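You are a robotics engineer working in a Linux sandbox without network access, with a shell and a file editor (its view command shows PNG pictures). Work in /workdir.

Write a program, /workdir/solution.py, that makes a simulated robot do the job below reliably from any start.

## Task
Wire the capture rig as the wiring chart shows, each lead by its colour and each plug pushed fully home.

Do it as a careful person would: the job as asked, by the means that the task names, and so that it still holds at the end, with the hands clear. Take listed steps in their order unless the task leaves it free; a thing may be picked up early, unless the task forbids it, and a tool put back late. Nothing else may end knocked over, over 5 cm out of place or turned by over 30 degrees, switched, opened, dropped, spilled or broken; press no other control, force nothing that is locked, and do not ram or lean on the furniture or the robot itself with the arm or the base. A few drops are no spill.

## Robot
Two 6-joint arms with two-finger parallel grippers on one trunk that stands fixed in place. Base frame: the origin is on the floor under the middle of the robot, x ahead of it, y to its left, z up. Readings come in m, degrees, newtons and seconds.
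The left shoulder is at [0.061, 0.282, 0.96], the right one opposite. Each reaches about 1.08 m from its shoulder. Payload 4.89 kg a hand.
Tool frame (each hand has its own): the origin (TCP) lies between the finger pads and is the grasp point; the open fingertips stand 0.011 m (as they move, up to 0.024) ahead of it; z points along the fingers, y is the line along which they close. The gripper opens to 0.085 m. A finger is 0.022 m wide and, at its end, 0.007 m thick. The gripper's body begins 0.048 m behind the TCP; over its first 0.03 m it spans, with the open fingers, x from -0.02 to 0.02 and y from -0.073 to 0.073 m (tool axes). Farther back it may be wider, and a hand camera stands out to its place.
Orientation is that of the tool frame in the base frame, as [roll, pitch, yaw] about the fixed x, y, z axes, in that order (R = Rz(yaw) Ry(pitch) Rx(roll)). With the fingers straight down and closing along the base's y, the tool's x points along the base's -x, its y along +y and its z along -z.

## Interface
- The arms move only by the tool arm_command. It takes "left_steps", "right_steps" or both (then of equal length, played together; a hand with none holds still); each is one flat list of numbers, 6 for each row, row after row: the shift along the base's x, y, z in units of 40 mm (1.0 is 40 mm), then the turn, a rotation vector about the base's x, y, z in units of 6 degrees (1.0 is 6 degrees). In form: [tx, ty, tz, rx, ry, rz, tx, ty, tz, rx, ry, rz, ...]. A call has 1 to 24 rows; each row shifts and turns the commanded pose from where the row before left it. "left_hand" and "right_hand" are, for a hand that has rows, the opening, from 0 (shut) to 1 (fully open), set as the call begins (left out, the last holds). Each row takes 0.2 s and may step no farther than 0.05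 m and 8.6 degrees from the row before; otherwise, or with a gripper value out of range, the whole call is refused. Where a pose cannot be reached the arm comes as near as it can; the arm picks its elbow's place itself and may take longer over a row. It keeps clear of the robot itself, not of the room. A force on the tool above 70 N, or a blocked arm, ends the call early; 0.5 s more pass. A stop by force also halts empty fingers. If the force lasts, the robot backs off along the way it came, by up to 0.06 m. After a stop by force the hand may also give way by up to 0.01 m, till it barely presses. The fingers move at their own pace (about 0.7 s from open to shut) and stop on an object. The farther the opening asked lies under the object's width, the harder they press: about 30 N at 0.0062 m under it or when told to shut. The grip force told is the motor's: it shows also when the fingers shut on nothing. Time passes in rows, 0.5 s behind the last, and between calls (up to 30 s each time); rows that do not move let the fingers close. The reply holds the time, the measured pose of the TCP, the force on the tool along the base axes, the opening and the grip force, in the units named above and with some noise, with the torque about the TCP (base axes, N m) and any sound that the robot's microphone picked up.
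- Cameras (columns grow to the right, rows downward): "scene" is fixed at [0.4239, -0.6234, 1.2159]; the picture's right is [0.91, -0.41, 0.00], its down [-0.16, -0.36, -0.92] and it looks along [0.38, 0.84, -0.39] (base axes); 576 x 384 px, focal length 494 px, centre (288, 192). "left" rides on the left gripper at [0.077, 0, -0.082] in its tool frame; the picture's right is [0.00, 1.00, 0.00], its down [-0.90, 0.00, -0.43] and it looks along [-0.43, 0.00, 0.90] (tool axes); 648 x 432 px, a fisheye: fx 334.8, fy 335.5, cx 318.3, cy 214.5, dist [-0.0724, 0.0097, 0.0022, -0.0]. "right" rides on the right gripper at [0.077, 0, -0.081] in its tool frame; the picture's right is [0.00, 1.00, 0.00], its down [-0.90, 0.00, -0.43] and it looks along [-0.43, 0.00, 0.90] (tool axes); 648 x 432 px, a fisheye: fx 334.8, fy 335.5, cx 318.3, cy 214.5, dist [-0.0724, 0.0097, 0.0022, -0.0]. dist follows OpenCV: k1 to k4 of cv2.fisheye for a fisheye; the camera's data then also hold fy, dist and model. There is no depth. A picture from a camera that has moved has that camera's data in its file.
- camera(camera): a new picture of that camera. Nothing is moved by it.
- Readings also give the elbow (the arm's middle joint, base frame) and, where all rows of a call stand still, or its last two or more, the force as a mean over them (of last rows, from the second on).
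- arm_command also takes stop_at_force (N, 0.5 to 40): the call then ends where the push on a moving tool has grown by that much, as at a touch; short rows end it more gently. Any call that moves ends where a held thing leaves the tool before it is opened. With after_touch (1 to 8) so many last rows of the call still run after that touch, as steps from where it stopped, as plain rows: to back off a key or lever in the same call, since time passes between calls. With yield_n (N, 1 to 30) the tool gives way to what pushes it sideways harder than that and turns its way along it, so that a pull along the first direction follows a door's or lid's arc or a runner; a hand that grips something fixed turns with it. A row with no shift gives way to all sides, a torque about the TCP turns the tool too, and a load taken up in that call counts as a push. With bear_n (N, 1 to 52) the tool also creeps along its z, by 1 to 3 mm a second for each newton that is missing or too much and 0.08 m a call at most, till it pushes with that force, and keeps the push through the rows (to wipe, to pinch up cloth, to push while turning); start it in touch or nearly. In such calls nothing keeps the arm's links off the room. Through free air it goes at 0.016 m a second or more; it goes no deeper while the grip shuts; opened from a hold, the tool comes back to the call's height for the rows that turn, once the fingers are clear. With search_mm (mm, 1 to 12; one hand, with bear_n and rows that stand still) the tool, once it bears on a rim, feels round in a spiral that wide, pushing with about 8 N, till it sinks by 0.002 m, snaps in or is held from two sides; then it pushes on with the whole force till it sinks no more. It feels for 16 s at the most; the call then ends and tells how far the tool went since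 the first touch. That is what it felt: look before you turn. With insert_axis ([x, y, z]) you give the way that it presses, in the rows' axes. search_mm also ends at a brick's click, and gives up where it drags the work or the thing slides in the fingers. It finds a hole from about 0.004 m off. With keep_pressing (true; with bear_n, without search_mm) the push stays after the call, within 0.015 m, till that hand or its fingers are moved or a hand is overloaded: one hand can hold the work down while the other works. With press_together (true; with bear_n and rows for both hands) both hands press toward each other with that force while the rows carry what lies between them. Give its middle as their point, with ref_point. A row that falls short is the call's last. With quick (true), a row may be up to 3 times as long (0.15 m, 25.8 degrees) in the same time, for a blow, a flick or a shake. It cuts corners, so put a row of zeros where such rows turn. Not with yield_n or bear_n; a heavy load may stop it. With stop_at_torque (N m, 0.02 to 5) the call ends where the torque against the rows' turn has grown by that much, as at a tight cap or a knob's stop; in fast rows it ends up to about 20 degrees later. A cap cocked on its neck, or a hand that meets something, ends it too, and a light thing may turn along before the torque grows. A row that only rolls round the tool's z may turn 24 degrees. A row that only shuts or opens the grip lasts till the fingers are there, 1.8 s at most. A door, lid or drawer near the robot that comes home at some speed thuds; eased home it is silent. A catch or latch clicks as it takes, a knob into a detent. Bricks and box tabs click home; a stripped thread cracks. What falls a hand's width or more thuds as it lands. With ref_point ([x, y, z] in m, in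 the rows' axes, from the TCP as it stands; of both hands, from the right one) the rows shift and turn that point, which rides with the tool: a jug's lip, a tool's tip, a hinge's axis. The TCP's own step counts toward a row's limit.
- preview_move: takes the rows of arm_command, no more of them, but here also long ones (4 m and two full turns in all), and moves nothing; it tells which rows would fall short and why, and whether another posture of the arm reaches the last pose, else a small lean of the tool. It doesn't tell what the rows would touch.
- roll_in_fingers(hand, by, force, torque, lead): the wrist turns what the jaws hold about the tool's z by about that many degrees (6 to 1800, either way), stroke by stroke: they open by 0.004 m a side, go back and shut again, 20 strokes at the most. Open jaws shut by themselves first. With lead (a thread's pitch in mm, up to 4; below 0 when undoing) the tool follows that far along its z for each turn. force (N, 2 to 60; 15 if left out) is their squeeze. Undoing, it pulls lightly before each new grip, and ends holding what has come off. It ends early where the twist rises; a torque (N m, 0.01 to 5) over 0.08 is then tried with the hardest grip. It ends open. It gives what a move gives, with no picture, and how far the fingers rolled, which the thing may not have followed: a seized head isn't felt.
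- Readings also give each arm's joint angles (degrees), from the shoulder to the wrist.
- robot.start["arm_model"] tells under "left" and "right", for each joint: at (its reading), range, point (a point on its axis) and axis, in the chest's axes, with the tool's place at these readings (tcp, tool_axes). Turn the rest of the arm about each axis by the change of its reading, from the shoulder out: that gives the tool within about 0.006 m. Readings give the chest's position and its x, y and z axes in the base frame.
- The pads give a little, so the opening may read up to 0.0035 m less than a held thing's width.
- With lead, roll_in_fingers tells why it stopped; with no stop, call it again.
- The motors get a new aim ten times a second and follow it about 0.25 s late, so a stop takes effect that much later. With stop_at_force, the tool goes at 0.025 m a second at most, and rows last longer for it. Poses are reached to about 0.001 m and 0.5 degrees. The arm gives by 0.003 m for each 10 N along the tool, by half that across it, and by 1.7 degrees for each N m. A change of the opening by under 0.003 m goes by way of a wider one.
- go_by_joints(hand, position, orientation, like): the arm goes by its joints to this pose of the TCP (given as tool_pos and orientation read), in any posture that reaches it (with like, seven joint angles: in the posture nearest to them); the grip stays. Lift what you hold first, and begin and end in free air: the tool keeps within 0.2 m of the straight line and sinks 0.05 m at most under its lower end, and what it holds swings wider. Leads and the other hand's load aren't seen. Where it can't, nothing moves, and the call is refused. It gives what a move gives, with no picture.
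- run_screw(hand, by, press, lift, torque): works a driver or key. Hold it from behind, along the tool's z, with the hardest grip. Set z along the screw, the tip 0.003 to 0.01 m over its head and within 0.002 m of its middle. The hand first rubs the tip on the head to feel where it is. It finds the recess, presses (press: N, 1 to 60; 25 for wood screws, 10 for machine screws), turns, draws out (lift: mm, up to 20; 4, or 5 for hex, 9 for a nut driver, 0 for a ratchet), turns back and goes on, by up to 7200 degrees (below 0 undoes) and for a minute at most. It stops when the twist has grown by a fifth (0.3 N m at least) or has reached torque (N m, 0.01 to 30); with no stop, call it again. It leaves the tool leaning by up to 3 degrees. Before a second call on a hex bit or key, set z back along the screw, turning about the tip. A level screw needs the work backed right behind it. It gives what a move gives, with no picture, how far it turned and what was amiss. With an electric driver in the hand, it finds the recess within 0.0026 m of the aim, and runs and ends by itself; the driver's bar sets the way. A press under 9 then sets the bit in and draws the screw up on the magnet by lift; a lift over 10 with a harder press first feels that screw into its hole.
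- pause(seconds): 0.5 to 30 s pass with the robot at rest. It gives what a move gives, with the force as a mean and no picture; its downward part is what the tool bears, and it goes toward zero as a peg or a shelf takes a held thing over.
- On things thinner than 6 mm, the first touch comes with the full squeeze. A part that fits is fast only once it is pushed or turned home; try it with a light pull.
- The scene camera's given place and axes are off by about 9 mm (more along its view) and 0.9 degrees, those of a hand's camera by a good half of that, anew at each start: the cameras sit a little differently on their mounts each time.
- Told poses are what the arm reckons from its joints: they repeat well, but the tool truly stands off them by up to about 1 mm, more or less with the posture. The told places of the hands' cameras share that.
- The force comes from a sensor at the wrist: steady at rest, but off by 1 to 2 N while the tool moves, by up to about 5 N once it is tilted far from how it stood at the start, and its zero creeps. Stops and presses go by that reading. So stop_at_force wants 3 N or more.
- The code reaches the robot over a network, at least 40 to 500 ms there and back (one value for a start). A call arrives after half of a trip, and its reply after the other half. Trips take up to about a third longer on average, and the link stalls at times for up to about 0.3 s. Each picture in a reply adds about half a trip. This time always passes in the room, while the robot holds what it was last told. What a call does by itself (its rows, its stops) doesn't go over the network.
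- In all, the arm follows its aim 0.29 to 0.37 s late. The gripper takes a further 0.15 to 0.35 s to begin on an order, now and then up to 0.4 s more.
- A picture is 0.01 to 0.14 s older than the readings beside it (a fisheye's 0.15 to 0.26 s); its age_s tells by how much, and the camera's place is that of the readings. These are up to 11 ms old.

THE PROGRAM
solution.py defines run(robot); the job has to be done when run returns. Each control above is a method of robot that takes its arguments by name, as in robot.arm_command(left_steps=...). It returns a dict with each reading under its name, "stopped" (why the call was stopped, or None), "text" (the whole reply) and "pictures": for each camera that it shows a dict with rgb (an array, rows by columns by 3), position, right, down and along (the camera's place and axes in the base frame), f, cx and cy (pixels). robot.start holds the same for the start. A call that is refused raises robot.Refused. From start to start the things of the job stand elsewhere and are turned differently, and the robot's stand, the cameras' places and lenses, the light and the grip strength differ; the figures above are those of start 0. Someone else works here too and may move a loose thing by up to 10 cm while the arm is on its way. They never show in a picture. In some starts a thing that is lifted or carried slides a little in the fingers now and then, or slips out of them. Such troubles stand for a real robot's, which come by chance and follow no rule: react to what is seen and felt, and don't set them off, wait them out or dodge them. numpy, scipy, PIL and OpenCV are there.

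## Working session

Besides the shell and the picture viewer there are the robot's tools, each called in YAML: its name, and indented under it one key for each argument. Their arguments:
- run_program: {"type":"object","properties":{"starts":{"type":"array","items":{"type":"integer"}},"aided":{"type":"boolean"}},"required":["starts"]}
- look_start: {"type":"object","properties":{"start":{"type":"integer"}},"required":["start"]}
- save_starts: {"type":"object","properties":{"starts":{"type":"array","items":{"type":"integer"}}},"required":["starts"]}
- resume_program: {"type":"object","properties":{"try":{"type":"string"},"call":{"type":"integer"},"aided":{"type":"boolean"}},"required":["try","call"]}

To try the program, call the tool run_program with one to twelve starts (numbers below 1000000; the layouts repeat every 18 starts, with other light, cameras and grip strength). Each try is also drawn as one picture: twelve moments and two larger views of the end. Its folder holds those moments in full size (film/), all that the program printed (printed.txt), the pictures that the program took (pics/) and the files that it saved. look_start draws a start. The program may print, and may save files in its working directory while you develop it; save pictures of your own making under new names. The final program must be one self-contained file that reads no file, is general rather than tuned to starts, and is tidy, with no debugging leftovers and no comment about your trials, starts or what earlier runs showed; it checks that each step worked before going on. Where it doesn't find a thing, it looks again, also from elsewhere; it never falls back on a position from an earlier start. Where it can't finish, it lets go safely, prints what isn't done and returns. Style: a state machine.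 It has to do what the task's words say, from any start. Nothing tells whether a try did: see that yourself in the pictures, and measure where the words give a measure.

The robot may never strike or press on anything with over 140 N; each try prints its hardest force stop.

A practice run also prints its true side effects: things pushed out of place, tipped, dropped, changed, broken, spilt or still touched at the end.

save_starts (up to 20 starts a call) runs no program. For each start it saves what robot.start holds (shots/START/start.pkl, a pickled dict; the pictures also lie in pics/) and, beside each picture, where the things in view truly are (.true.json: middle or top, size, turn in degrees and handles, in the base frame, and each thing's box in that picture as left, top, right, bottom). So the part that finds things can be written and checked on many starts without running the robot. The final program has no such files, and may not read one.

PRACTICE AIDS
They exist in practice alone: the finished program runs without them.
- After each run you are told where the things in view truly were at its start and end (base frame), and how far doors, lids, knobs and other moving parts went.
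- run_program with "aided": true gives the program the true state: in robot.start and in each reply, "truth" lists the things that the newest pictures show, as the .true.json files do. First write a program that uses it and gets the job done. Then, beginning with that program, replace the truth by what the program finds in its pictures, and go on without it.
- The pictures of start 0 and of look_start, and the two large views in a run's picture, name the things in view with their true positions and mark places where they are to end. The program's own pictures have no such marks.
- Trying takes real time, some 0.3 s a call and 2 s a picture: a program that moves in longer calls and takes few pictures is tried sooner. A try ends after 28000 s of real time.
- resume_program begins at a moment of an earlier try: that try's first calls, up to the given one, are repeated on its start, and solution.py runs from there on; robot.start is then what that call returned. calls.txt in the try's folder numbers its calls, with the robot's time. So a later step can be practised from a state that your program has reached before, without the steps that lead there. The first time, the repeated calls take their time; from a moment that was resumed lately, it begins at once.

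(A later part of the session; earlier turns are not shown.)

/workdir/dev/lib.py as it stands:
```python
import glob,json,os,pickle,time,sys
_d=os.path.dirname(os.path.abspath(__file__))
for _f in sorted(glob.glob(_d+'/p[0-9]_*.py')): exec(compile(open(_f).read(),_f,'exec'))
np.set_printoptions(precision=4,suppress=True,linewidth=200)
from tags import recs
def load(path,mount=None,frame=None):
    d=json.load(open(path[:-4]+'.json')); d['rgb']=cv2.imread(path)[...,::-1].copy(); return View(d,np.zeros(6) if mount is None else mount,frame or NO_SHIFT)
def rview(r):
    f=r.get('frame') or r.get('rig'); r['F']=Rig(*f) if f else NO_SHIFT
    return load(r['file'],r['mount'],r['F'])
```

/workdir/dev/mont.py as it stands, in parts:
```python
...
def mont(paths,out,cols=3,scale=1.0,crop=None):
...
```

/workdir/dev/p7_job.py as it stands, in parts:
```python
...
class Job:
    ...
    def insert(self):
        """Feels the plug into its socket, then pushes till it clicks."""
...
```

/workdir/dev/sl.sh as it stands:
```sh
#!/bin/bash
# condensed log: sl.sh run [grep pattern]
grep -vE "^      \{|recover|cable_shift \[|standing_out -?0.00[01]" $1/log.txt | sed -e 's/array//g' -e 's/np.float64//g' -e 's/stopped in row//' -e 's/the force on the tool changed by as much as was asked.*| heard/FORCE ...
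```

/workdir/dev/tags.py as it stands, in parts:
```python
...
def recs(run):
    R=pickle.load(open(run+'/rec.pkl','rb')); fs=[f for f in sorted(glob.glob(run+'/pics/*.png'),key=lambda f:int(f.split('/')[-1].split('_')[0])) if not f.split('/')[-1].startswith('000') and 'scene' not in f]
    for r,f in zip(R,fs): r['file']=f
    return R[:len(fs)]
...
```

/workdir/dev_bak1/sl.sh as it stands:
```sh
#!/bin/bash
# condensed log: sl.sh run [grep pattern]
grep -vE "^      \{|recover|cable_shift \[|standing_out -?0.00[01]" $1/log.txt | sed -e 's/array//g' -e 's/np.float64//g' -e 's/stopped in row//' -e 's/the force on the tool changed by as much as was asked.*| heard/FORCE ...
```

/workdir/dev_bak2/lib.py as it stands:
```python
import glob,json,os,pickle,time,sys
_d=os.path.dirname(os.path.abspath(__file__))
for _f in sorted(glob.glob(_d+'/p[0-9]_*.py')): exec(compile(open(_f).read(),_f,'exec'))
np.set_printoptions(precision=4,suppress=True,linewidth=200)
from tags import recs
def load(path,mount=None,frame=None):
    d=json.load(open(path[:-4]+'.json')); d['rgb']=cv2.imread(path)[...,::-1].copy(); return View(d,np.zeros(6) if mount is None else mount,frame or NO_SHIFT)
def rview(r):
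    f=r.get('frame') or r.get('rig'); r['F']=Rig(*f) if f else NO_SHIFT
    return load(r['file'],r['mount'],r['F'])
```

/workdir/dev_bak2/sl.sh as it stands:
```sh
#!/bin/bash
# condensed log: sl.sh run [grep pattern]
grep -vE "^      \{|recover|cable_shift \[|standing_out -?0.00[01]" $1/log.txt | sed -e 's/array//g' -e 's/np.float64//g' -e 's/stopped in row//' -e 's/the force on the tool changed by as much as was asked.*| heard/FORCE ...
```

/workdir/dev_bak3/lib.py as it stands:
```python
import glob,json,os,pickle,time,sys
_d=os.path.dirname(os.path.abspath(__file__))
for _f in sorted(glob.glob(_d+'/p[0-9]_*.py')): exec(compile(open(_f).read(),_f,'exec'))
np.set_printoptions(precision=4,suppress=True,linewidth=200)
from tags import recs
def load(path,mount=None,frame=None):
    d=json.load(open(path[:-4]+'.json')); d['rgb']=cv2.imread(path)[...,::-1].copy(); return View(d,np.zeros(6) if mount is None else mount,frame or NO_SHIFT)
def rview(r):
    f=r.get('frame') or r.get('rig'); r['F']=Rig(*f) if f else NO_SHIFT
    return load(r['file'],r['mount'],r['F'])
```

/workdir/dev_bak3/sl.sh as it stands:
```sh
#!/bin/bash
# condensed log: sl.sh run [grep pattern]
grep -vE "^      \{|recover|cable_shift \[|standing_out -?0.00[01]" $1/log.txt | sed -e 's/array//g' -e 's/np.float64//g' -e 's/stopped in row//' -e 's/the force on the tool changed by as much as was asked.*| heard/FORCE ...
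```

run_program:
  starts: [4032,4033,4034,4036,4037,4038,4040,4042,4043,4045,4047,4049]

```text
start 4032: the program ran to its end; ended at 670 s after 300 calls; force stops 0; side effects: none; picture: runs/019_start4032/film.png
truly, at the start (base frame, m): red lead middle [0.68, 0.319, 0.743]; red plug middle [0.65, 0.183, 0.746], turned 176.0 degrees; red plug middle [0.686, 0.196, 0.747], turned 170.0 degrees; blue lead middle [0.717, -0.042, 0.743]; blue plug middle [0.668, 0.091, 0.747], turned 10.0 degrees; blue plug middle [0.718, 0.085, 0.747], turned 11.0 degrees; green lead middle [0.731, 0.205, 0.744]; green plug middle [0.768, 0.068, 0.747], turned -158.0 degrees; green plug middle [0.806, 0.101, 0.747], turned -157.0 degrees; yellow lead middle [0.728, -0.151, 0.744]; yellow plug middle [0.755, -0.013, 0.747], turned -22.0 degrees; yellow plug middle [0.801, -0.043, 0.746], turned -22.0 degrees
truly, at the end (base frame, m): red lead middle [0.725, 0.237, 0.766]; red plug middle [0.848, 0.143, 0.79], turned -90.0 degrees; red plug middle [0.848, 0.325, 0.79], turned -90.0 degrees; blue lead middle [0.722, 0.157, 0.764]; blue plug middle [0.85, 0.23, 0.79], turned -90.0 degrees; blue plug middle [0.85, 0.091, 0.79], turned -90.0 degrees; green lead middle [0.722, -0.026, 0.764]; green plug middle [0.85, -0.1, 0.79], turned -90.0 degrees; green plug middle [0.85, 0.039, 0.79], turned -90.0 degrees; yellow lead middle [0.724, -0.102, 0.766]; yellow plug middle [0.85, -0.013, 0.79], turned -90.0 degrees; yellow plug middle [0.85, -0.185, 0.79], turned -90.0 degrees; roller post middle [0.733, -0.545, 0.764], turned -90.0 degrees; roller post middle [0.739, -0.6, 0.764], turned -90.0 degrees; roller post middle [0.733, -0.655, 0.764], turned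 -90.0 degrees
All eight plugs are home.

start 4033: the program ran to its end; ended at 827 s after 343 calls; force stops 0; side effects: none; picture: runs/019_start4033/film.png
truly, at the start (base frame, m): red lead middle [0.656, 0.204, 0.743]; red plug middle [0.613, 0.068, 0.746], turned 174.0 degrees; red plug middle [0.643, 0.087, 0.746], turned 160.0 degrees; blue lead middle [0.631, -0.143, 0.743]; blue plug middle [0.623, -0.001, 0.747], turned -6.0 degrees; blue plug middle [0.669, -0.023, 0.747], turned -6.0 degrees; green lead middle [0.699, 0.243, 0.744]; green plug middle [0.732, 0.109, 0.747], turned -160.0 degrees; green plug middle [0.75, 0.127, 0.747], turned -163.0 degrees; yellow lead middle [0.713, -0.175, 0.743]; yellow plug middle [0.725, -0.033, 0.746], turned -14.0 degrees; yellow plug middle [0.768, -0.06, 0.746], turned -14.0 degrees
truly, at the end (base frame, m): red lead middle [0.675, 0.187, 0.766]; red plug middle [0.798, 0.093, 0.79], turned -90.0 degrees; red plug middle [0.798, 0.275, 0.79], turned -90.0 degrees; blue lead middle [0.672, 0.107, 0.764]; blue plug middle [0.8, 0.18, 0.79], turned -90.0 degrees; blue plug middle [0.8, 0.041, 0.79], turned -90.0 degrees; green lead middle [0.672, -0.076, 0.764]; green plug middle [0.8, -0.15, 0.79], turned -90.0 degrees; green plug middle [0.8, -0.011, 0.79], turned -90.0 degrees; yellow lead middle [0.674, -0.152, 0.766]; yellow plug middle [0.8, -0.063, 0.79], turned -90.0 degrees; yellow plug middle [0.8, -0.235, 0.79], turned -90.0 degrees; roller post middle [0.683, -0.595, 0.764], turned -90.0 degrees; roller post middle [0.689, -0.65, 0.764], turned -90.0 degrees; roller post middle [0.683, -0.705, 0.764], turned -90.0 degrees; stage platter middle [0.823, -0.68, 0.759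], turned -80.0 degrees
yellow lead: the fingers missed its plug
red lead: its plug slipped out of the fingers
red lead: its plug slipped out of the fingers
All eight plugs are home.

start 4034: the program ran to its end; ended at 749 s after 314 calls; force stops 0; side effects: none; picture: runs/019_start4034/film.png
truly, at the start (base frame, m): red lead middle [0.613, 0.282, 0.743]; red plug middle [0.622, 0.142, 0.746], turned -167.0 degrees; red plug middle [0.665, 0.168, 0.746], turned -167.0 degrees; blue lead middle [0.691, -0.238, 0.745]; blue plug middle [0.607, -0.125, 0.747], turned 26.0 degrees; blue plug middle [0.66, -0.114, 0.747], turned 24.0 degrees; green lead middle [0.772, 0.277, 0.743]; green plug middle [0.72, 0.147, 0.747], turned 162.0 degrees; green plug middle [0.771, 0.148, 0.747], turned 162.0 degrees; yellow lead middle [0.695, -0.164, 0.743]; yellow plug middle [0.703, -0.022, 0.746], turned -13.0 degrees; yellow plug middle [0.746, -0.048, 0.746], turned -11.0 degrees
truly, at the end (base frame, m): red lead middle [0.675, 0.187, 0.766]; red plug middle [0.798, 0.093, 0.79], turned -90.0 degrees; red plug middle [0.798, 0.275, 0.79], turned -90.0 degrees; blue lead middle [0.672, 0.108, 0.764]; blue plug middle [0.799, 0.18, 0.79], turned -90.0 degrees; blue plug middle [0.799, 0.041, 0.79], turned -90.0 degrees; green lead middle [0.672, -0.084, 0.765]; green plug middle [0.8, -0.15, 0.79], turned -90.0 degrees; green plug middle [0.799, -0.011, 0.79], turned -90.0 degrees; yellow lead middle [0.674, -0.152, 0.766]; yellow plug middle [0.8, -0.063, 0.79], turned -90.0 degrees; yellow plug middle [0.8, -0.235, 0.79], turned -90.0 degrees; roller post middle [0.683, -0.595, 0.764], turned -90.0 degrees; roller post middle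 [0.689, -0.65, 0.764], turned -90.0 degrees; roller post middle [0.683, -0.705, 0.764], turned -90.0 degrees; stage platter middle [0.823, -0.68, 0.759], turned -80.0 degrees
red lead: its plug slipped out of the fingers
All eight plugs are home.

start 4036: the program ran to its end; ended at 1043 s after 404 calls; force stops 0; side effects: none; picture: runs/019_start4036/film.png
truly, at the start (base frame, m): red lead middle [0.543, 0.243, 0.712]; red plug middle [0.597, 0.121, 0.746], turned 25.0 degrees; red plug middle [0.627, 0.168, 0.746], turned -47.0 degrees; blue lead middle [0.614, -0.202, 0.744]; blue plug middle [0.612, -0.058, 0.747], turned -6.0 degrees; blue plug middle [0.654, -0.086, 0.747], turned -6.0 degrees; green lead middle [0.663, 0.223, 0.743]; green plug middle [0.702, 0.09, 0.747], turned -155.0 degrees; green plug middle [0.741, 0.12, 0.747], turned -152.0 degrees; yellow lead middle [0.696, -0.143, 0.744]; yellow plug middle [0.729, -0.006, 0.746], turned -21.0 degrees; yellow plug middle [0.768, -0.036, 0.746], turned -23.0 degrees
truly, at the end (base frame, m): red lead middle [0.676, 0.195, 0.766]; red plug middle [0.798, 0.093, 0.79], turned -90.0 degrees; red plug middle [0.798, 0.275, 0.79], turned -90.0 degrees; blue lead middle [0.672, 0.111, 0.764]; blue plug middle [0.8, 0.18, 0.79], turned -90.0 degrees; blue plug middle [0.8, 0.041, 0.79], turned -90.0 degrees; green lead middle [0.672, -0.076, 0.765]; green plug middle [0.799, -0.15, 0.79], turned -90.0 degrees; green plug middle [0.8, -0.011, 0.79], turned -90.0 degrees; yellow lead middle [0.675, -0.144, 0.77]; yellow plug middle [0.8, -0.235, 0.79], turned 90.0 degrees; yellow plug middle [0.8, -0.063, 0.79], turned 90.0 degrees; roller post middle [0.683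, -0.595, 0.764], turned -90.0 degrees; roller post middle [0.689, -0.65, 0.764], turned -90.0 degrees; roller post middle [0.683, -0.705, 0.764], turned -90.0 degrees; stage platter middle [0.823, -0.68, 0.759], turned -80.0 degrees
blue lead: its cable was held up or slipped out of the fingers
blue lead: it lay awkwardly and was drawn aside
blue lead: its plug slipped out of the fingers
blue lead: its plug is no longer where it was
yellow lead: no plug lies ready to be taken; laying it anew
yellow lead: its plug slipped out of the fingers
red lead: no plug lies ready to be taken; laying it anew
red lead: its cable is no longer where it was
red lead: no plug lies ready to be taken; laying it anew
All eight plugs are home.

start 4037: the program ran to its end; ended at 802 s after 347 calls; force stops 0; side effects: none; picture: runs/019_start4037/film.png
truly, at the start (base frame, m): red lead middle [0.583, 0.292, 0.742]; red plug middle [0.641, 0.164, 0.746], turned -146.0 degrees; red plug middle [0.672, 0.204, 0.746], turned -146.0 degrees; blue lead middle [0.611, -0.187, 0.743]; blue plug middle [0.594, -0.046, 0.747], turned -2.0 degrees; blue plug middle [0.641, -0.064, 0.747], turned -2.0 degrees; green lead middle [0.708, 0.208, 0.743]; green plug middle [0.722, 0.065, 0.747], turned -159.0 degrees; green plug middle [0.761, 0.097, 0.747], turned -159.0 degrees; yellow lead middle [0.765, -0.155, 0.743]; yellow plug middle [0.716, -0.021, 0.746], turned 11.0 degrees; yellow plug middle [0.766, -0.028, 0.746], turned 11.0 degrees; roller post middle [0.683, -0.595, 0.764], turned -90.0 degrees
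truly, at the end (base frame, m): red lead middle [0.675, 0.187, 0.765]; red plug middle [0.798, 0.093, 0.79], turned -90.0 degrees; red plug middle [0.798, 0.275, 0.79], turned -90.0 degrees; blue lead middle [0.672, 0.104, 0.764]; blue plug middle [0.799, 0.18, 0.79], turned -90.0 degrees; blue plug middle [0.799, 0.041, 0.79], turned -90.0 degrees; green lead middle [0.673, -0.068, 0.764]; green plug middle [0.799, -0.15, 0.79], turned -90.0 degrees; green plug middle [0.799, -0.011, 0.79], turned -90.0 degrees; yellow lead middle [0.674, -0.152, 0.765]; yellow plug middle [0.8, -0.063, 0.79], turned -90.0 degrees; yellow plug middle [0.8, -0.235, 0.79], turned -90.0 degrees; roller post middle [0.683, -0.595, 0.764], turned -90.0 degrees; roller post middle [0.689, -0.65, 0.764], turned -90.0 degrees; roller post middle [0.683, -0.705, 0.764], turned -90.0 degrees; stage platter middle [0.823, -0.68, 0.759], turned -80.0 degrees
blue lead: its cable was held up or slipped out of the fingers
blue lead: its plug is no longer where it was
yellow lead: its plug slipped out of the fingers
All eight plugs are home.

start 4038: the program ran to its end; ended at 692 s after 312 calls; force stops 0; side effects: none; picture: runs/019_start4038/film.png
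truly, at the start (base frame, m): red lead middle [0.665, 0.212, 0.743]; red plug middle [0.615, 0.085, 0.746], turned 171.0 degrees; red plug middle [0.663, 0.083, 0.746], turned 172.0 degrees; blue lead middle [0.685, -0.134, 0.743]; blue plug middle [0.742, -0.011, 0.747], turned -23.0 degrees; blue plug middle [0.78, -0.045, 0.747], turned -23.0 degrees; green lead middle [0.732, 0.229, 0.744]; green plug middle [0.746, 0.087, 0.747], turned -170.0 degrees; green plug middle [0.776, 0.115, 0.747], turned -166.0 degrees; yellow lead middle [0.773, -0.264, 0.743]; yellow plug middle [0.733, -0.127, 0.746], turned 7.0 degrees; yellow plug middle [0.783, -0.138, 0.746], turned 7.0 degrees; roller post middle [0.683, -0.595, 0.764], turned -90.0 degrees
truly, at the end (base frame, m): red lead middle [0.675, 0.187, 0.766]; red plug middle [0.798, 0.093, 0.79], turned -90.0 degrees; red plug middle [0.798, 0.275, 0.79], turned -90.0 degrees; blue lead middle [0.674, 0.123, 0.765]; blue plug middle [0.799, 0.18, 0.79], turned -90.0 degrees; blue plug middle [0.799, 0.041, 0.79], turned -90.0 degrees; green lead middle [0.672, -0.076, 0.764]; green plug middle [0.8, -0.15, 0.79], turned -90.0 degrees; green plug middle [0.8, -0.011, 0.79], turned -90.0 degrees; yellow lead middle [0.674, -0.151, 0.766]; yellow plug middle [0.8, -0.063, 0.79], turned -90.0 degrees; yellow plug middle [0.8, -0.235, 0.79], turned -90.0 degrees; roller post middle [0.683, -0.595, 0.764], turned -90.0 degrees; roller post middle [0.689, -0.65, 0.764], turned -90.0 degrees; roller post middle [0.683, -0.705, 0.764], turned -90.0 degrees; stage platter middle [0.823, -0.68, 0.759], turned -80.0 degrees
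All eight plugs are home.

start 4040: the program ran to its end; ended at 752 s after 339 calls; force stops 0; side effects: none; picture: runs/019_start4040/film.png
truly, at the start (base frame, m): red lead middle [0.576, 0.205, 0.741]; red plug middle [0.604, 0.067, 0.746], turned -159.0 degrees; red plug middle [0.643, 0.099, 0.746], turned -159.0 degrees; blue lead middle [0.688, -0.303, 0.743]; blue plug middle [0.609, -0.185, 0.747], turned 25.0 degrees; blue plug middle [0.659, -0.18, 0.747], turned 22.0 degrees; green lead middle [0.736, 0.227, 0.743]; green plug middle [0.726, 0.085, 0.747], turned -175.0 degrees; green plug middle [0.772, 0.105, 0.747], turned -175.0 degrees; yellow lead middle [0.753, -0.309, 0.744]; yellow plug middle [0.733, -0.159, 0.746], turned 2.0 degrees; yellow plug middle [0.771, -0.197, 0.746], turned 11.0 degrees
truly, at the end (base frame, m): red lead middle [0.675, 0.138, 0.766]; red plug middle [0.798, 0.043, 0.79], turned -90.0 degrees; red plug middle [0.798, 0.225, 0.79], turned -90.0 degrees; blue lead middle [0.672, 0.057, 0.764]; blue plug middle [0.8, 0.13, 0.79], turned -90.0 degrees; blue plug middle [0.8, -0.009, 0.79], turned -90.0 degrees; green lead middle [0.672, -0.126, 0.765]; green plug middle [0.8, -0.2, 0.79], turned -90.0 degrees; green plug middle [0.799, -0.061, 0.79], turned -90.0 degrees; yellow lead middle [0.674, -0.201, 0.766]; yellow plug middle [0.8, -0.113, 0.79], turned -90.0 degrees; yellow plug middle [0.8, -0.285, 0.79], turned -90.0 degrees; roller post middle [0.683, -0.645, 0.764], turned -90.0 degrees; roller post middle [0.689, -0.7, 0.764], turned -90.0 degrees; roller post middle [0.683, -0.755, 0.764], turned -90.0 degrees
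green lead: the fingers met something over its plug
All eight plugs are home.

start 4042: the program ran to its end; ended at 702 s after 323 calls; force stops 0; side effects: none; picture: runs/019_start4042/film.png
truly, at the start (base frame, m): red lead middle [0.726, 0.328, 0.743]; red plug middle [0.687, 0.193, 0.746], turned 173.0 degrees; red plug middle [0.736, 0.204, 0.746], turned 173.0 degrees; blue lead middle [0.748, -0.21, 0.746]; blue plug middle [0.673, -0.088, 0.747], turned 21.0 degrees; blue plug middle [0.725, -0.086, 0.748], turned 20.0 degrees; green lead middle [0.795, 0.213, 0.743]; green plug middle [0.783, 0.071, 0.747], turned -175.0 degrees; green plug middle [0.83, 0.091, 0.747], turned -175.0 degrees; yellow lead middle [0.766, -0.148, 0.744]; yellow plug middle [0.784, -0.01, 0.746], turned -16.0 degrees; yellow plug middle [0.827, -0.033, 0.746], turned -17.0 degrees
truly, at the end (base frame, m): red lead middle [0.725, 0.237, 0.765]; red plug middle [0.848, 0.143, 0.789], turned -90.0 degrees; red plug middle [0.848, 0.325, 0.79], turned -90.0 degrees; blue lead middle [0.722, 0.157, 0.764]; blue plug middle [0.85, 0.23, 0.79], turned -90.0 degrees; blue plug middle [0.85, 0.091, 0.79], turned -90.0 degrees; green lead middle [0.722, -0.027, 0.765]; green plug middle [0.85, -0.1, 0.79], turned -90.0 degrees; green plug middle [0.849, 0.039, 0.79], turned -90.0 degrees; yellow lead middle [0.725, -0.094, 0.771]; yellow plug middle [0.85, -0.185, 0.79], turned 90.0 degrees; yellow plug middle [0.85, -0.013, 0.79], turned 90.0 degrees; roller post middle [0.733, -0.545, 0.764], turned -90.0 degrees; roller post middle [0.739, -0.6, 0.764], turned -90.0 degrees; roller post middle [0.733, -0.655, 0.764], turned -90.0 degrees
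yellow lead: its cable was held up or slipped out of the fingers
All eight plugs are home.

start 4043: the program ran to its end; ended at 811 s after 357 calls; force stops 0; side effects: none; picture: runs/019_start4043/film.png
truly, at the start (base frame, m): red lead middle [0.576, 0.177, 0.741]; red plug middle [0.603, 0.039, 0.746], turned -159.0 degrees; red plug middle [0.643, 0.071, 0.746], turned -159.0 degrees; blue lead middle [0.628, -0.257, 0.743]; blue plug middle [0.645, -0.116, 0.747], turned -16.0 degrees; blue plug middle [0.686, -0.144, 0.747], turned -16.0 degrees; green lead middle [0.76, 0.15, 0.743]; green plug middle [0.741, 0.009, 0.747], turned -178.0 degrees; green plug middle [0.789, 0.026, 0.747], turned -178.0 degrees; yellow lead middle [0.744, -0.211, 0.743]; yellow plug middle [0.72, -0.07, 0.746], turned 0.0 degrees; yellow plug middle [0.768, -0.086, 0.746], turned 0.0 degrees
truly, at the end (base frame, m): red lead middle [0.675, 0.137, 0.766]; red plug middle [0.798, 0.043, 0.79], turned -90.0 degrees; red plug middle [0.798, 0.225, 0.79], turned -89.0 degrees; blue lead middle [0.672, 0.057, 0.764]; blue plug middle [0.799, 0.13, 0.79], turned -90.0 degrees; blue plug middle [0.8, -0.009, 0.79], turned -90.0 degrees; green lead middle [0.672, -0.126, 0.764]; green plug middle [0.8, -0.199, 0.79], turned -90.0 degrees; green plug middle [0.8, -0.061, 0.79], turned -90.0 degrees; yellow lead middle [0.674, -0.202, 0.766]; yellow plug middle [0.8, -0.113, 0.79], turned -90.0 degrees; yellow plug middle [0.8, -0.285, 0.79], turned -90.0 degrees; roller post middle [0.683, -0.645, 0.764], turned -90.0 degrees; roller post middle [0.689, -0.7, 0.764], turned -90.0 degrees; roller post middle [0.683, -0.755, 0.764], turned -90.0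 degrees
blue lead: the fingers met something over its plug
blue lead: its plug slipped out of the fingers
blue lead: the fingers met something over its plug
yellow lead: its plug slipped out of the fingers
All eight plugs are home.

start 4045: the program ran to its end; ended at 2018 s after 770 calls; force stops 0; side effects: none; picture: runs/019_start4045/film.png
truly, at the start (base frame, m): red lead middle [0.745, 0.132, 0.76]; red plug middle [0.646, 0.034, 0.746], turned -152.0 degrees; red plug middle [0.704, 0.019, 0.746], turned -118.0 degrees; blue lead middle [0.705, -0.339, 0.743]; blue plug middle [0.681, -0.199, 0.747], turned 0.0 degrees; blue plug middle [0.729, -0.215, 0.747], turned 0.0 degrees; green lead middle [0.735, 0.105, 0.744]; green plug middle [0.763, -0.04, 0.747], turned -158.0 degrees; green plug middle [0.835, 0.019, 0.747], turned -146.0 degrees; yellow lead middle [0.765, -0.274, 0.743]; yellow plug middle [0.755, -0.13, 0.746], turned -15.0 degrees; yellow plug middle [0.798, -0.157, 0.746], turned -15.0 degrees
truly, at the end (base frame, m): red lead middle [0.727, 0.068, 0.77]; red plug middle [0.848, -0.007, 0.79], turned -89.0 degrees; red plug middle [0.848, 0.175, 0.789], turned -90.0 degrees; blue lead middle [0.676, 0.013, 0.73]; blue plug middle [0.849, -0.059, 0.79], turned -90.0 degrees; blue plug middle [0.618, 0.045, 0.583], turned -176.0 degrees; green lead middle [0.722, -0.177, 0.765]; green plug middle [0.849, -0.25, 0.79], turned -90.0 degrees; green plug middle [0.849, -0.111, 0.79], turned -89.0 degrees; yellow lead middle [0.726, -0.262, 0.766]; yellow plug middle [0.85, -0.163, 0.79], turned -90.0 degrees; yellow plug middle [0.85, -0.335, 0.79], turned -90.0 degrees; roller post middle [0.733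, -0.695, 0.764], turned -90.0 degrees; roller post middle [0.739, -0.75, 0.764], turned -90.0 degrees
blue lead: its cable was held up or slipped out of the fingers
red lead: its cable was held up or slipped out of the fingers
blue lead: no plug lies ready to be taken; laying it anew
blue lead: its plug would not go into CAM 1 DATA
blue lead: its plug would not go into CAM 1 DATA
blue lead: no plug lies ready to be taken; laying it anew
blue lead: it lay awkwardly and was drawn aside
red lead: its plug slipped out of the fingers
red lead: no plug lies ready to be taken; laying it anew
red lead: its cable is no longer where it was
red lead: no plug lies ready to be taken; laying it anew
blue lead: no plug lies ready to be taken; laying it anew
blue lead: it lay awkwardly and was drawn aside
blue lead: no plug lies ready to be taken; laying it anew
blue lead: its plug would not go into hub CAM 1
blue lead: its plug slipped out of the fingers
blue lead: no plug lies ready to be taken; laying it anew
blue lead: its cable is no longer where it was
blue lead: no plug lies ready to be taken; laying it anew
blue lead: it lay awkwardly and was drawn aside
blue lead: no plug lies ready to be taken; laying it anew
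blue lead: no plug lies ready to be taken; laying it anew
blue lead: its plug would not go into CAM 1 DATA
blue lead: its plug slipped out of the fingers
blue lead: its plug is no longer where it was
blue lead: its plug would not go into CAM 1 DATA
blue lead: no plug lies ready to be taken; laying it anew
blue lead: its cable was held up or slipped out of the fingers
blue lead: no plug lies ready to be taken; laying it anew
blue lead: the fingers missed its cable
blue lead: no plug lies ready to be taken; laying it anew
blue lead: no plug lies ready to be taken; laying it anew
blue lead: it lay awkwardly and was drawn aside
blue lead: no plug lies ready to be taken; laying it anew
blue lead: it lay awkwardly and was drawn aside
red lead: no plug is fully home in BATTERY OUT
red lead: its plug would not go into BATTERY OUT
Not done: the blue lead is not plugged into CAM 1 DATA.

start 4047: the program ran to its end; ended at 866 s after 381 calls; force stops 0; side effects: none; picture: runs/019_start4047/film.png
truly, at the start (base frame, m): red lead middle [0.66, 0.169, 0.744]; red plug middle [0.667, 0.026, 0.746], turned -169.0 degrees; red plug middle [0.711, 0.059, 0.746], turned -166.0 degrees; blue lead middle [0.711, -0.207, 0.744]; blue plug middle [0.681, -0.069, 0.747], turned 4.0 degrees; blue plug middle [0.73, -0.081, 0.747], turned 1.0 degrees; green lead middle [0.723, 0.196, 0.744]; green plug middle [0.774, 0.063, 0.747], turned -150.0 degrees; green plug middle [0.807, 0.101, 0.747], turned -150.0 degrees; yellow lead middle [0.741, -0.236, 0.744]; yellow plug middle [0.782, -0.11, 0.747], turned -32.0 degrees; yellow plug middle [0.815, -0.124, 0.746], turned -23.0 degrees; roller post middle [0.733, -0.645, 0.764], turned -90.0 degrees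; roller post middle [0.739, -0.7, 0.764], turned -90.0 degrees
truly, at the end (base frame, m): red lead middle [0.725, 0.137, 0.767]; red plug middle [0.848, 0.043, 0.79], turned -90.0 degrees; red plug middle [0.848, 0.225, 0.79], turned -90.0 degrees; blue lead middle [0.722, 0.057, 0.765]; blue plug middle [0.849, 0.13, 0.79], turned -90.0 degrees; blue plug middle [0.85, -0.009, 0.79], turned -90.0 degrees; green lead middle [0.722, -0.127, 0.765]; green plug middle [0.85, -0.2, 0.79], turned -90.0 degrees; green plug middle [0.85, -0.061, 0.79], turned -90.0 degrees; yellow lead middle [0.725, -0.193, 0.771]; yellow plug middle [0.85, -0.285, 0.79], turned 90.0 degrees; yellow plug middle [0.85, -0.113, 0.79], turned 90.0 degrees; roller post middle [0.733, -0.645, 0.764], turned -90.0 degrees; roller post middle [0.739, -0.7, 0.764], turned -90.0 degrees; roller post middle [0.733, -0.755, 0.764], turned -90.0 degrees
yellow lead: its cable was held up or slipped out of the fingers
yellow lead: it lay awkwardly and was drawn aside
green lead: its plug slipped out of the fingers
green lead: no plug lies ready to be taken; laying it anew
green lead: it lay awkwardly and was drawn aside
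All eight plugs are home.

start 4049: the program ran to its end; ended at 783 s after 316 calls; force stops 0; side effects: none; picture: runs/019_start4049/film.png
truly, at the start (base frame, m): red lead middle [0.614, 0.22, 0.743]; red plug middle [0.635, 0.081, 0.746], turned -162.0 degrees; red plug middle [0.675, 0.111, 0.746], turned -162.0 degrees; blue lead middle [0.697, -0.183, 0.744]; blue plug middle [0.612, -0.065, 0.747], turned 30.0 degrees; blue plug middle [0.661, -0.067, 0.747], turned 28.0 degrees; green lead middle [0.762, 0.177, 0.743]; green plug middle [0.721, 0.044, 0.747], turned 167.0 degrees; green plug middle [0.772, 0.049, 0.747], turned 167.0 degrees; yellow lead middle [0.769, -0.206, 0.743]; yellow plug middle [0.723, -0.072, 0.746], turned 11.0 degrees; yellow plug middle [0.773, -0.079, 0.746], turned 9.0 degrees
truly, at the end (base frame, m): red lead middle [0.675, 0.187, 0.766]; red plug middle [0.798, 0.093, 0.79], turned -90.0 degrees; red plug middle [0.798, 0.275, 0.79], turned -90.0 degrees; blue lead middle [0.672, 0.107, 0.765]; blue plug middle [0.8, 0.18, 0.79], turned -90.0 degrees; blue plug middle [0.8, 0.041, 0.79], turned -90.0 degrees; green lead middle [0.672, -0.083, 0.765]; green plug middle [0.799, -0.15, 0.79], turned -91.0 degrees; green plug middle [0.8, -0.011, 0.79], turned -90.0 degrees; yellow lead middle [0.674, -0.152, 0.766]; yellow plug middle [0.8, -0.063, 0.79], turned -90.0 degrees; yellow plug middle [0.8, -0.235, 0.79], turned -90.0 degrees; roller post middle [0.683, -0.595, 0.764], turned -90.0 degrees; roller post middle [0.689, -0.65, 0.764], turned -90.0 degrees; roller post middle [0.683, -0.705, 0.764], turned -90.0 degrees; stage platter middle [0.823, -0.68, 0.759], turned -80.0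 degrees
yellow lead: its plug slipped out of the fingers
All eight plugs are home.
```

```bash
cd /workdir && dev/sl.sh runs/019_start4045 "FAULT|SETBACK|insert|plan_plug|heard [a-z]|plan_cable" 210 | sed -n 1,110p
```

```text
[40-40 t=60 cpu=0.1] plan_cable right -> TAKE_CABLE (([ -0.1636, -0.3467, -0.0282, -25.5224, 0. , 0. ]), 0.217, 0.223, -90, ([-0. , 0.0293]), np.True_, -0.47, ([-0.12 , -0.4467, 0.025 ]))
 FAULT drop at [ -0.1012 -0.4996 0.1897 -90.4108 0.3 -0. ]
 SETBACK blue its cable was held up or slipped out of the fingers
[61-61 t=118 cpu=0.1] plan_cable right -> TAKE_CABLE (([ -0.103 , -0.2828, -0.0282, -23.6089, 0. , 0. ]), 0.218, 0.222, -90, ([-0. , 0.0245]), np.True_, -0.3, ([-0.12 , -0.3828, 0.025 ]))
[81-81 t=171 cpu=0.1] plan_cable left -> TAKE_CABLE (([-0.0728, 0.2827, 0.0187, 49.8864, 0. , 0. ]), 0.218, 0.222, 90, ([-0. , -0.0735]), np.True_, -0.09, ([-0.12 , 0.1827, 0.025 ]))
[98-98 t=219 cpu=0.1] plan_cable left -> TAKE_CABLE (([ -0.1932, 0.2398, 0.0256, -47.6304, 0. , 0. ]), 0.186, 0.254, 90, ([0. , 0.0748]), np.True_, 0.09, ([-0.12 , 0.1398, 0.025 ]))
[117-118 t=280 cpu=0.1] plan_cable left -> TAKE_CABLE (([ -0.2949, -0.0371, -0.0365, -58.1069, 0. , 0. ]), 0.191, 0.249, -90, ([ 0. , -0.0601]), np.True_, 0.3, ([-0.12 , 0.0629, 0.025 ]))
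 FAULT drop at [ -0.1562 0.0962 0.3487 -69.9888 0.1 0.1 ]
 call 126 stop: | heard thud [ -0.1566 0.097 0.3481 -69.9888 0.1 0.1 ] gap 0.0357 F [0.1, -0.3, 0.9]
 SETBACK red its cable was held up or slipped out of the fingers
[140-140 t=328 cpu=0.1] plan_cable left -> TAKE_CABLE (([ -0.3314, 0.286 , -0.0525, -40.9937, 0. , 0. ]), 0.174, 0.266, -90, ([ 0. , -0.0749]), np.True_, 0.3, ([-0.12 , 0.386, 0.025]))
[158-159 t=388 cpu=0.1] plan_cable right -> TAKE_CABLE (([ -0.2201, -0.1066, -0.0282, -30.8706, 0. , 0. ]), 0.217, 0.223, -90, ([ 0. , -0.011]), np.True_, -0.09, ([-0.12 , -0.0066, 0.025 ]))
[178-178 t=436 cpu=0.1] plan_cable right -> TAKE_CABLE (([-0.1799, -0.4391, 0.013 , 57.5753, 0. , 0. ]), 0.195, 0.245, 90, ([0. , 0.0528]), np.True_, 0.09, ([-0.12 , -0.3391, 0.025 ]))
[196-196 t=490 cpu=0.0] plan_plug right -> TAKE_PLUG ('CAM 2 DATA', ([-0.0613, -0.1371, -0.043 , -7.9353, 0. , 0.6506]))
 FAULT offset [ 0.0004 -0.0007 0.0015]
[201-206 t=520 cpu=0.0] insert right -> CHECK snap
[214-214 t=529 cpu=0.0] plan_plug right -> TAKE_PLUG ('hub CAM 2', ([-0.0607, -0.0524, -0.043 , 12.743 , 0. , -4.1667]))
 FAULT offset [-0.0009 0.0002 0.0029]
[219-223 t=556 cpu=0.0] insert right -> CHECK snap
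 SETBACK blue no plug lies ready to be taken; laying it anew
[232-232 t=571 cpu=0.0] plan_plug left -> PLAN_CABLE ('hub CAM 2', ([-0.0608, -0.0515, -0.043 , 13.0648, 0.0094, -0.4217]))
[232-232 t=571 cpu=0.1] plan_cable left -> TAKE_CABLE (([-0.2572, 0.0631, 0.0137, 36.8661, 0. , 0. ]), 0.213, 0.227, 90, ([0. , 0.0717]), np.True_, 0.09, ([-0.12 , 0.1631, 0.025 ]))
[249-249 t=639 cpu=0.0] plan_plug left -> TAKE_PLUG ('CAM 1 DATA', ([-0.1688, 0.0858, -0.043 , -5.2524, 0. , -3.6556]))
 FAULT offset [0.0012 0.002 0.0015]
 SETBACK blue its plug would not go into CAM 1 DATA
[255-258 t=684 cpu=0.0] insert left -> PUT_BACK 
[269-269 t=710 cpu=0.0] plan_plug left -> TAKE_PLUG ('CAM 1 DATA', ([-0.1683, 0.0862, -0.043 , -4.2239, 0. , 5.8452]))
 FAULT offset [0.0006 0.0004 0.0004]
 SETBACK blue its plug would not go into CAM 1 DATA
[277-280 t=757 cpu=0.0] insert left -> PUT_BACK 
 SETBACK blue no plug lies ready to be taken; laying it anew
[291-291 t=784 cpu=0.0] plan_plug left -> PLAN_CABLE ('CAM 1 DATA', ([-0.1672, 0.0862, -0.043 , -4.6741, 0.2045, 3.3014]))
[291-291 t=784 cpu=0.1] plan_cable left -> TAKE_CABLE (([-0.2498, 0.0404, -0.0282, 13.1839, 0. , 0. ]), 0.119, 0.321, -90, ([ 0. , -0.0649]), np.False_, 0.09, ([-0.12 , 0.1404, 0.025 ]))
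 SETBACK blue it lay awkwardly and was drawn aside
[308-308 t=824 cpu=0.0] plan_plug right -> TAKE_PLUG ('hub LIGHT', ([-0.0649, -0.2514, -0.044 , -5.983 , 0. , 1.6316]))
[314-318 t=859 cpu=0.0] insert right -> CHECK snap
[326-326 t=869 cpu=0.0] plan_plug right -> TAKE_PLUG ('STROBE SYNC', ([ -0.0758, -0.3551, -0.044 , -58.1981, 0. , -9.1865]))
 FAULT offset [-0.0013 -0.0007 0.0025]
[333-338 t=903 cpu=0.0] insert right -> CHECK snap
[347-347 t=915 cpu=0.0] plan_plug left -> TAKE_PLUG ('hub POWER', ([ -0.1161, 0.2661, -0.044 , -20.9902, 0. , 2.0235]))
 FAULT offset [-0.0001 0.0007 0.0028]
 call 356 stop: 3 (left hand): it sank and bears again, or is held from two sides; the commanded pose is now th | heard snap [-0.0196 0.0782 0.0196 -0.3888 10. -0. ] gap 0.0124 F [-2.6, 0.4, 1.2]
[353-358 t=954 cpu=0.0] insert left -> CHECK snap
[372-372 t=974 cpu=0.0] plan_plug left -> TAKE_PLUG ('BATTERY OUT', ([-0.0506, 0.3268, -0.044 , 48.4993, 0. , -0.8291]))
 FAULT drop at [-0.0757 0.2604 0.0549 0.2112 10.1 -0.2 ]
 SETBACK red its plug slipped out of the fingers
 SETBACK red no plug lies ready to be taken; laying it anew
[387-387 t=1008 cpu=0.0] plan_plug left -> PLAN_CABLE ('BATTERY OUT', ([-0.0502, 0.3277, -0.044 , 48.4528, -0.0284, -0.7564]))
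[387-387 t=1008 cpu=0.1] plan_cable left -> TAKE_CABLE (([-0.0807, 0.2208, -0.0282, 28.2335, 0. , 0. ]), 0.033, 0.033, 0, ([0.075, 0. ]), True, 0.18112499999999998, ([-0.12 , 0.1208, 0.025 ]))
 FAULT cable moved [ 0.0111 -0.0089 0. ]
 SETBACK red its cable is no longer where it was
 SETBACK red no plug lies ready to be taken; laying it anew
[397-397 t=1025 cpu=0.0] plan_plug left -> PLAN_CABLE ('BATTERY OUT', ([-0.0502, 0.3277, -0.044 , 48.4528, -0.0284, -0.7564]))
[397-397 t=1025 cpu=0.1] plan_cable left -> TAKE_CABLE (([-0.0846, 0.2189, -0.0282, 26.7835, 0. , 0. ]), 0.038, 0.038, 0, ([0.075, 0. ]), True, 0.237375, ([-0.12 , 0.3189, 0.025 ]))
 FAULT cable moved [0.0046 0.0107 0. ]
[414-414 t=1071 cpu=0.0] plan_plug left -> TAKE_PLUG ('BATTERY OUT', ([-0.0458, 0.2925, -0.044 , 44.2091, 0. , 3.7025]))
[419-423 t=1100 cpu=0.0] insert left -> CHECK snap
 SETBACK blue no plug lies ready to be taken; laying it anew
[431-431 t=1109 cpu=0.0] plan_plug left -> PLAN_CABLE ('BATTERY OUT', ([-0.0452, 0.2933, -0.044 , 44.4244, 0.0094, 4.1066]))
[431-431 t=1109 cpu=0.1] plan_cable left -> TAKE_CABLE (([-0.1183, 0.1339, -0.022 , 9.864 , 0. , 0. ]), 0.063, 0.063, -90, ([ 0. , -0.075]), False, 0.09937499999999999, ([-0.14 , 0.0539, 0.1 ]))
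 FAULT cable moved [ 0.0134 -0.006 0. ]
 SETBACK blue it lay awkwardly and was drawn aside
 SETBACK blue no plug lies ready to be taken; laying it anew
[446-446 t=1149 cpu=0.0] plan_plug left -> PLAN_CABLE ('BATTERY OUT', ([-0.0452, 0.2933, -0.044 , 44.4244, 0.0094, 4.1066]))
[446-446 t=1149 cpu=0.2] plan_cable left -> TAKE_CABLE (([ -0.1864, 0.1812, -0.0159, -21.4999, 0. , 0. ]), 0.172, 0.268, 90, ([0. , 0.0748]), np.True_, 0.093125, ([-0.12 , 0.0812, 0.025 ]))
[464-464 t=1227 cpu=0.0] plan_plug left -> TAKE_PLUG ('hub CAM 1', ([ -0.0971, 0.0163, -0.043 , -32.9346, 0. , -3.4549]))
 SETBACK blue its plug would not go into hub CAM 1
[469-472 t=1265 cpu=0.0] insert left -> PUT_BACK 
[483-483 t=1289 cpu=0.0] plan_plug left -> TAKE_PLUG ('hub CAM 1', ([ -0.0962, 0.0186, -0.043 , -29.741 , 0. , -10.9403]))
 FAULT drop at [-0.0838 0.0269 0.0547 -4.7888 10. -0.3 ]
 SETBACK blue its plug slipped out of the fingers
 SETBACK blue no plug lies ready to be taken; laying it anew
[498-498 t=1322 cpu=0.0] plan_plug left -> PLAN_CABLE ('hub CAM 1', ([ -0.0946, 0.0182, -0.043 , -29.6007, 0.0788, -5.7264]))
[498-498 t=1322 cpu=0.1] plan_cable left -> TAKE_CABLE (([-0.2246, -0.0568, 0.0283, 62.9093, 0. , 0. ]), 0.191, 0.249, -90, ([ 0. , -0.0748]), np.True_, 0.093125, ([-0.12 , 0.0432, 0.025 ]))
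 FAULT cable moved [ 0.0185 -0.0193 0. ]
 SETBACK blue its cable is no longer where it was
 SETBACK blue no plug lies ready to be taken; laying it anew
[508-508 t=1339 cpu=0.0] plan_plug left -> PLAN_CABLE ('hub CAM 1', ([ -0.0946, 0.0182, -0.043 , -29.6007, 0.0788, -5.7264]))
[508-508 t=1339 cpu=0.1] plan_cable left -> TAKE_CABLE (([-0.2246, -0.0571, 0.0273, 64.485 , 0. , 0. ]), 0.15, 0.29, 90, ([0. , 0.0617]), np.False_, 0.093125, ([-0.12 , 0.0429, 0.025 ]))
 SETBACK blue it lay awkwardly and was drawn aside
 SETBACK blue no plug lies ready to be taken; laying it anew
[522-522 t=1374 cpu=0.0] plan_plug left -> PLAN_CABLE ('hub CAM 1', ([ -0.0946, 0.0182, -0.043 , -29.6007, 0.0788, -5.7264]))
[522-522 t=1374 cpu=0.1] plan_cable left -> TAKE_CABLE (([-0.1695, 0.0187, 0.0188, 73.1851, 0. , 0. ]), 0.193, 0.247, 90, ([0. , 0.0724]), np.True_, 0.09625, ([-0.12 , 0.1187, 0.025 ]))
[539-539 t=1442 cpu=0.0] plan_plug left -> TAKE_PLUG ('hub CAM 1', ([ -0.1151, 0.0422, -0.043 , -18.4811, -14.4131, -1.1597]))
[545-549 t=1471 cpu=0.0] insert left -> CHECK snap
 SETBACK blue no plug lies ready to be taken; laying it anew
[557-557 t=1480 cpu=0.0] plan_plug left -> PLAN_CABLE ('hub CAM 1', ([ -0.1147, 0.0426, -0.043 , -18.367 , -14.3939, -0.5272]))
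[557-557 t=1480 cpu=0.1] plan_cable left -> TAKE_CABLE (([-0.2266, 0.1161, -0.0216, 29.4855, 0. , 0. ]), 0.043, 0.043, 0, ([0.075, 0. ]), True, 0.13849999999999998, ([-0.12 , 0.2161, 0.025 ]))
[573-573 t=1525 cpu=0.0] plan_plug left -> TAKE_PLUG ('CAM 1 DATA', ([ -0.0798, 0.1249, -0.043 , -20.9782, 0. , 1.124 ]))
 SETBACK blue its plug would not go into CAM 1 DATA
[579-582 t=1564 cpu=0.1] insert left -> PUT_BACK 
[593-593 t=1588 cpu=0.0] plan_plug left -> TAKE_PLUG ('CAM 1 DATA', ([ -0.0795, 0.1257, -0.043 , -20.9384, 0. , 4.121 ]))
 FAULT drop at [-0.0506 0.1647 0.0188 -0.2888 10.1 0.3 ]
 SETBACK blue its plug slipped out of the fingers
[608-608 t=1624 cpu=0.0] plan_plug left -> TAKE_PLUG ('CAM 1 DATA', ([-0.0453, 0.1637, -0.043 , -7.428 , 0. , 2.1204]))
 FAULT plug moved [-0.0179 0.0159]
 SETBACK blue its plug is no longer where it was
[617-617 t=1638 cpu=0.0] plan_plug left -> TAKE_PLUG ('CAM 1 DATA', ([-0.0456, 0.1638, -0.043 , -6.6205, 0. , 4.1524]))
 FAULT offset [ 0.0017 0.0024 -0.0009]
 SETBACK blue its plug would not go into CAM 1 DATA
[622-625 t=1678 cpu=0.1] insert left -> PUT_BACK 
 SETBACK blue no plug lies ready to be taken; laying it anew
[636-636 t=1700 cpu=0.0] plan_plug left -> PLAN_CABLE ('CAM 1 DATA', ([-0.0438, 0.1638, -0.043 , -7.1089, 0.1913, 2.7578]))
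[636-636 t=1700 cpu=0.1] plan_cable left -> TAKE_CABLE (([-0.159 , 0.1396, -0.0214, 69.0356, 0. , 0. ]), 0.09, 0.09, 90, ([0. , 0.075]), True, 0.11975, ([-0.12 , 0.0396, 0.025 ]))
 FAULT drop at [-0.0907 0.0446 0.1599 89.9112 0.1 -0.2 ]
 SETBACK blue its cable was held up or slipped out of the fingers
 SETBACK blue no plug lies ready to be taken; laying it anew
[651-651 t=1744 cpu=0.0] plan_plug left -> PLAN_CABLE ('CAM 1 DATA', ([-0.0438, 0.1638, -0.043 , -7.1089, 0.1913, 2.7578]))
[651-651 t=1744 cpu=0.1] plan_cable left -> TAKE_CABLE (([-0.1497, 0.1578, 0.0038, 48.4415, 0. , 0. ]), 0.087, 0.087, 90, ([0. , 0.075]), True, 0.251, ([-0.12 , 0.2578, 0.025 ]))
 FAULT cable moved [0.0106 0.001 0. ]
```

```bash
cd /workdir && cat dev/ms.py dev/sc.py dev/mont.py | head -90
```

```text
import sys; sys.path.insert(0,'dev')
from tags import recs
from mont import mont
R=recs(sys.argv[1]); col=sys.argv[2]; a,b=(int(x) for x in sys.argv[3:5]) if len(sys.argv)>3 else (0,16)
S=[r for r in R if r['tag'].startswith('scan')][2::3]
f=[r['file'] for r in S if col=='all' or r['tag'].split()[1]==col]; print(len(f)); mont(f[a:b],'v/a.png',4,0.58)
"""sc.py run:colour:index[:anchor] ... draws scans: top view and side view with traced path"""
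import sys,os; sys.path.insert(0,'dev')
from lib import *
_START=pickle.load(open(sorted(glob.glob('/workdir/shots/*/start.pkl'))[0],'rb'))
BGR={'red':(0,0,230),'green':(0,170,0),'blue':(230,60,0),'yellow':(0,190,220)}
def scans(run,colour):
    S=[r for r in recs(run) if r['tag'].startswith('scan')]
    return [S[i:i+3] for i in range(0,len(S)-2,3) if colour=='all' or S[i]['tag'].split()[1]==colour]
def build(rs):
    views=[rview(r) for r in rs]
    sc=Scan(float(rs[0]['tag'].split()[2]),views,{c:lead_points(views,c) for c in CHART})
    arm=Arm(None,rs[0]['hand'],_START); arm.frame=rs[0]['F']
    return sc,arm
def panel(sc,colour,path,lengths,plugs,title,marks=()):
    H=330; S=860; p=sc.leads[colour]; m=np.median(p[:,1])
    top=np.full((H,430,3),255,np.uint8); side=np.full((H,430,3),245,np.uint8)
    T=lambda q:np.round(np.c_[215-(np.atleast_2d(q)[:,1]-m)*S,20-np.atleast_2d(q)[:,0]*S]).astype(np.int32)
    d=np.linalg.svd(p[:,:2]-p[:,:2].mean(0))[2][0]; c0=(p[:,:2]@d).mean()
    D=lambda q:np.round(np.c_[215+(np.atleast_2d(q)[:,:2]@d-c0)*1400,200-(np.atleast_2d(q)[:,2]-TABLE)*1400]).astype(np.int32)
    cv2.polylines(top,[T(np.array([[0,-1,0],[0,TABLE_LEFT,0],[TABLE_FRONT,TABLE_LEFT,0],[TABLE_FRONT,-1,0]]))],0,(150,150,150)); cv2.line(side,(0,200),(430,200),(150,150,150))
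    for c,q in sc.leads.items():
        for u in T(q): cv2.circle(top,tuple(map(int,u)),1,BGR[c],-1)
    for u in D(p): cv2.circle(side,tuple(map(int,u)),1,BGR[colour],-1)
    mid=path[np.argmin(abs(lengths-.22))]
    for im,f in ((top,T),(side,D)):
        cv2.polylines(im,[f(path)],0,(0,0,0),1); cv2.circle(im,tuple(map(int,f(mid)[0])),5,(200,0,200),2)
        for q in plugs: cv2.polylines(im,[f(along_plug(q,np.array([0,-.04])))],0,(200,200,0),3)
        for q in marks: cv2.drawMarker(im,tuple(map(int,f(q)[0])),(0,0,0),cv2.MARKER_TILTED_CROSS,12,2)
    cv2.putText(side,f'{title} {lengths[0]:.2f}..{lengths[-1]:.2f}',(5,16),0,.5,(0,0,0),1)
    return np.hstack([top,side,cv2.resize(sc.views[1].rgb[::-1,::-1,::-1],(495,H),interpolation=cv2.INTER_AREA)])
if __name__=='__main__':
    rows=[]
    for a in sys.argv[1:]:
        run,colour,i,*anchor=a.split(':'); rs=scans('runs/'+run,colour)[int(i)]; sc,arm=build(rs); anchor=anchor[0].replace('_',' ') if anchor else None
        plugs=[q for q in sc.plugs(colour) if not any(at_socket(q,s) for s in SOCKETS)]; path,lengths=cable_path(sc.leads[colour][:,:3],colour,plugs,anchor)
        hold=cable_hold(arm,sc,colour,path,lengths,Where.BY_PLUG if anchor else Where.ON_LEG if "LEG" in os.environ else Where.MIDDLE,[])
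        rows.append(panel(sc,colour,path,lengths,plugs,a,[hold.pose[:3]-0.014*UP] if hold else []))
        print(a,lengths[[0,-1]],[(q.round(3),round(plug_room(arm,sc,colour,q),4)) for q in plugs], hold and (hold.pose,round(hold.short,3),round(hold.long,3),round(hold.lay_yaw),hold.liftable))
    cv2.imwrite('v/a.png',np.vstack(rows))
import sys,cv2,numpy as np,os
def mont(paths,out,cols=3,scale=1.0,crop=None):
    ims=[]
    for p in paths:
        im=cv2.imread(p)
        if crop: im=im[crop[1]:crop[3],crop[0]:crop[2]]
        im=cv2.resize(im,None,fx=scale,fy=scale,interpolation=cv2.INTER_CUBIC if scale>1 else cv2.INTER_AREA)
        cv2.putText(im,os.path.basename(p)[:-4],(5,18),0,0.55,(0,0,255),2); ims.append(im)
    h=max(i.shape[0] for i in ims); w=max(i.shape[1] for i in ims)
    ims=[cv2.copyMakeBorder(i,0,h-i.shape[0],0,w-i.shape[1],0) for i in ims]
    while len(ims)%cols: ims.append(np.zeros_like(ims[0]))
    cv2.imwrite(out,np.vstack([np.hstack(ims[i:i+cols]) for i in range(0,len(ims),cols)]))
if __name__=='__main__':
    a=sys.argv[1:]; crop=None
    if a[0].startswith('c='): crop=[int(x) for x in a[0][2:].split(',')]; a=a[1:]
    mont(a[3:],a[0],int(a[1]),float(a[2]),crop)
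```

```bash
cd /workdir && cat > dev/t22.py <<'E'
import sys; sys.path.insert(0,'/workdir/dev')
from lib import *
from mont import mont
run,col=sys.argv[1:3]
R=[r for r in recs(run) if r['tag'].startswith('take_plug '+col)]
print([os.path.basename(r['file']) for r in R])
mont([r['file'] for r in R][:12],'v/a.png',4,1.6,(220,110,420,310))
E
python3 dev/t22.py runs/019_start4045 blue
```

```text
['297_left.png', '319_left.png', '525_left.png', '545_left.png', '603_left.png', '638_left.png', '659_left.png', '674_left.png', '683_left.png']
```

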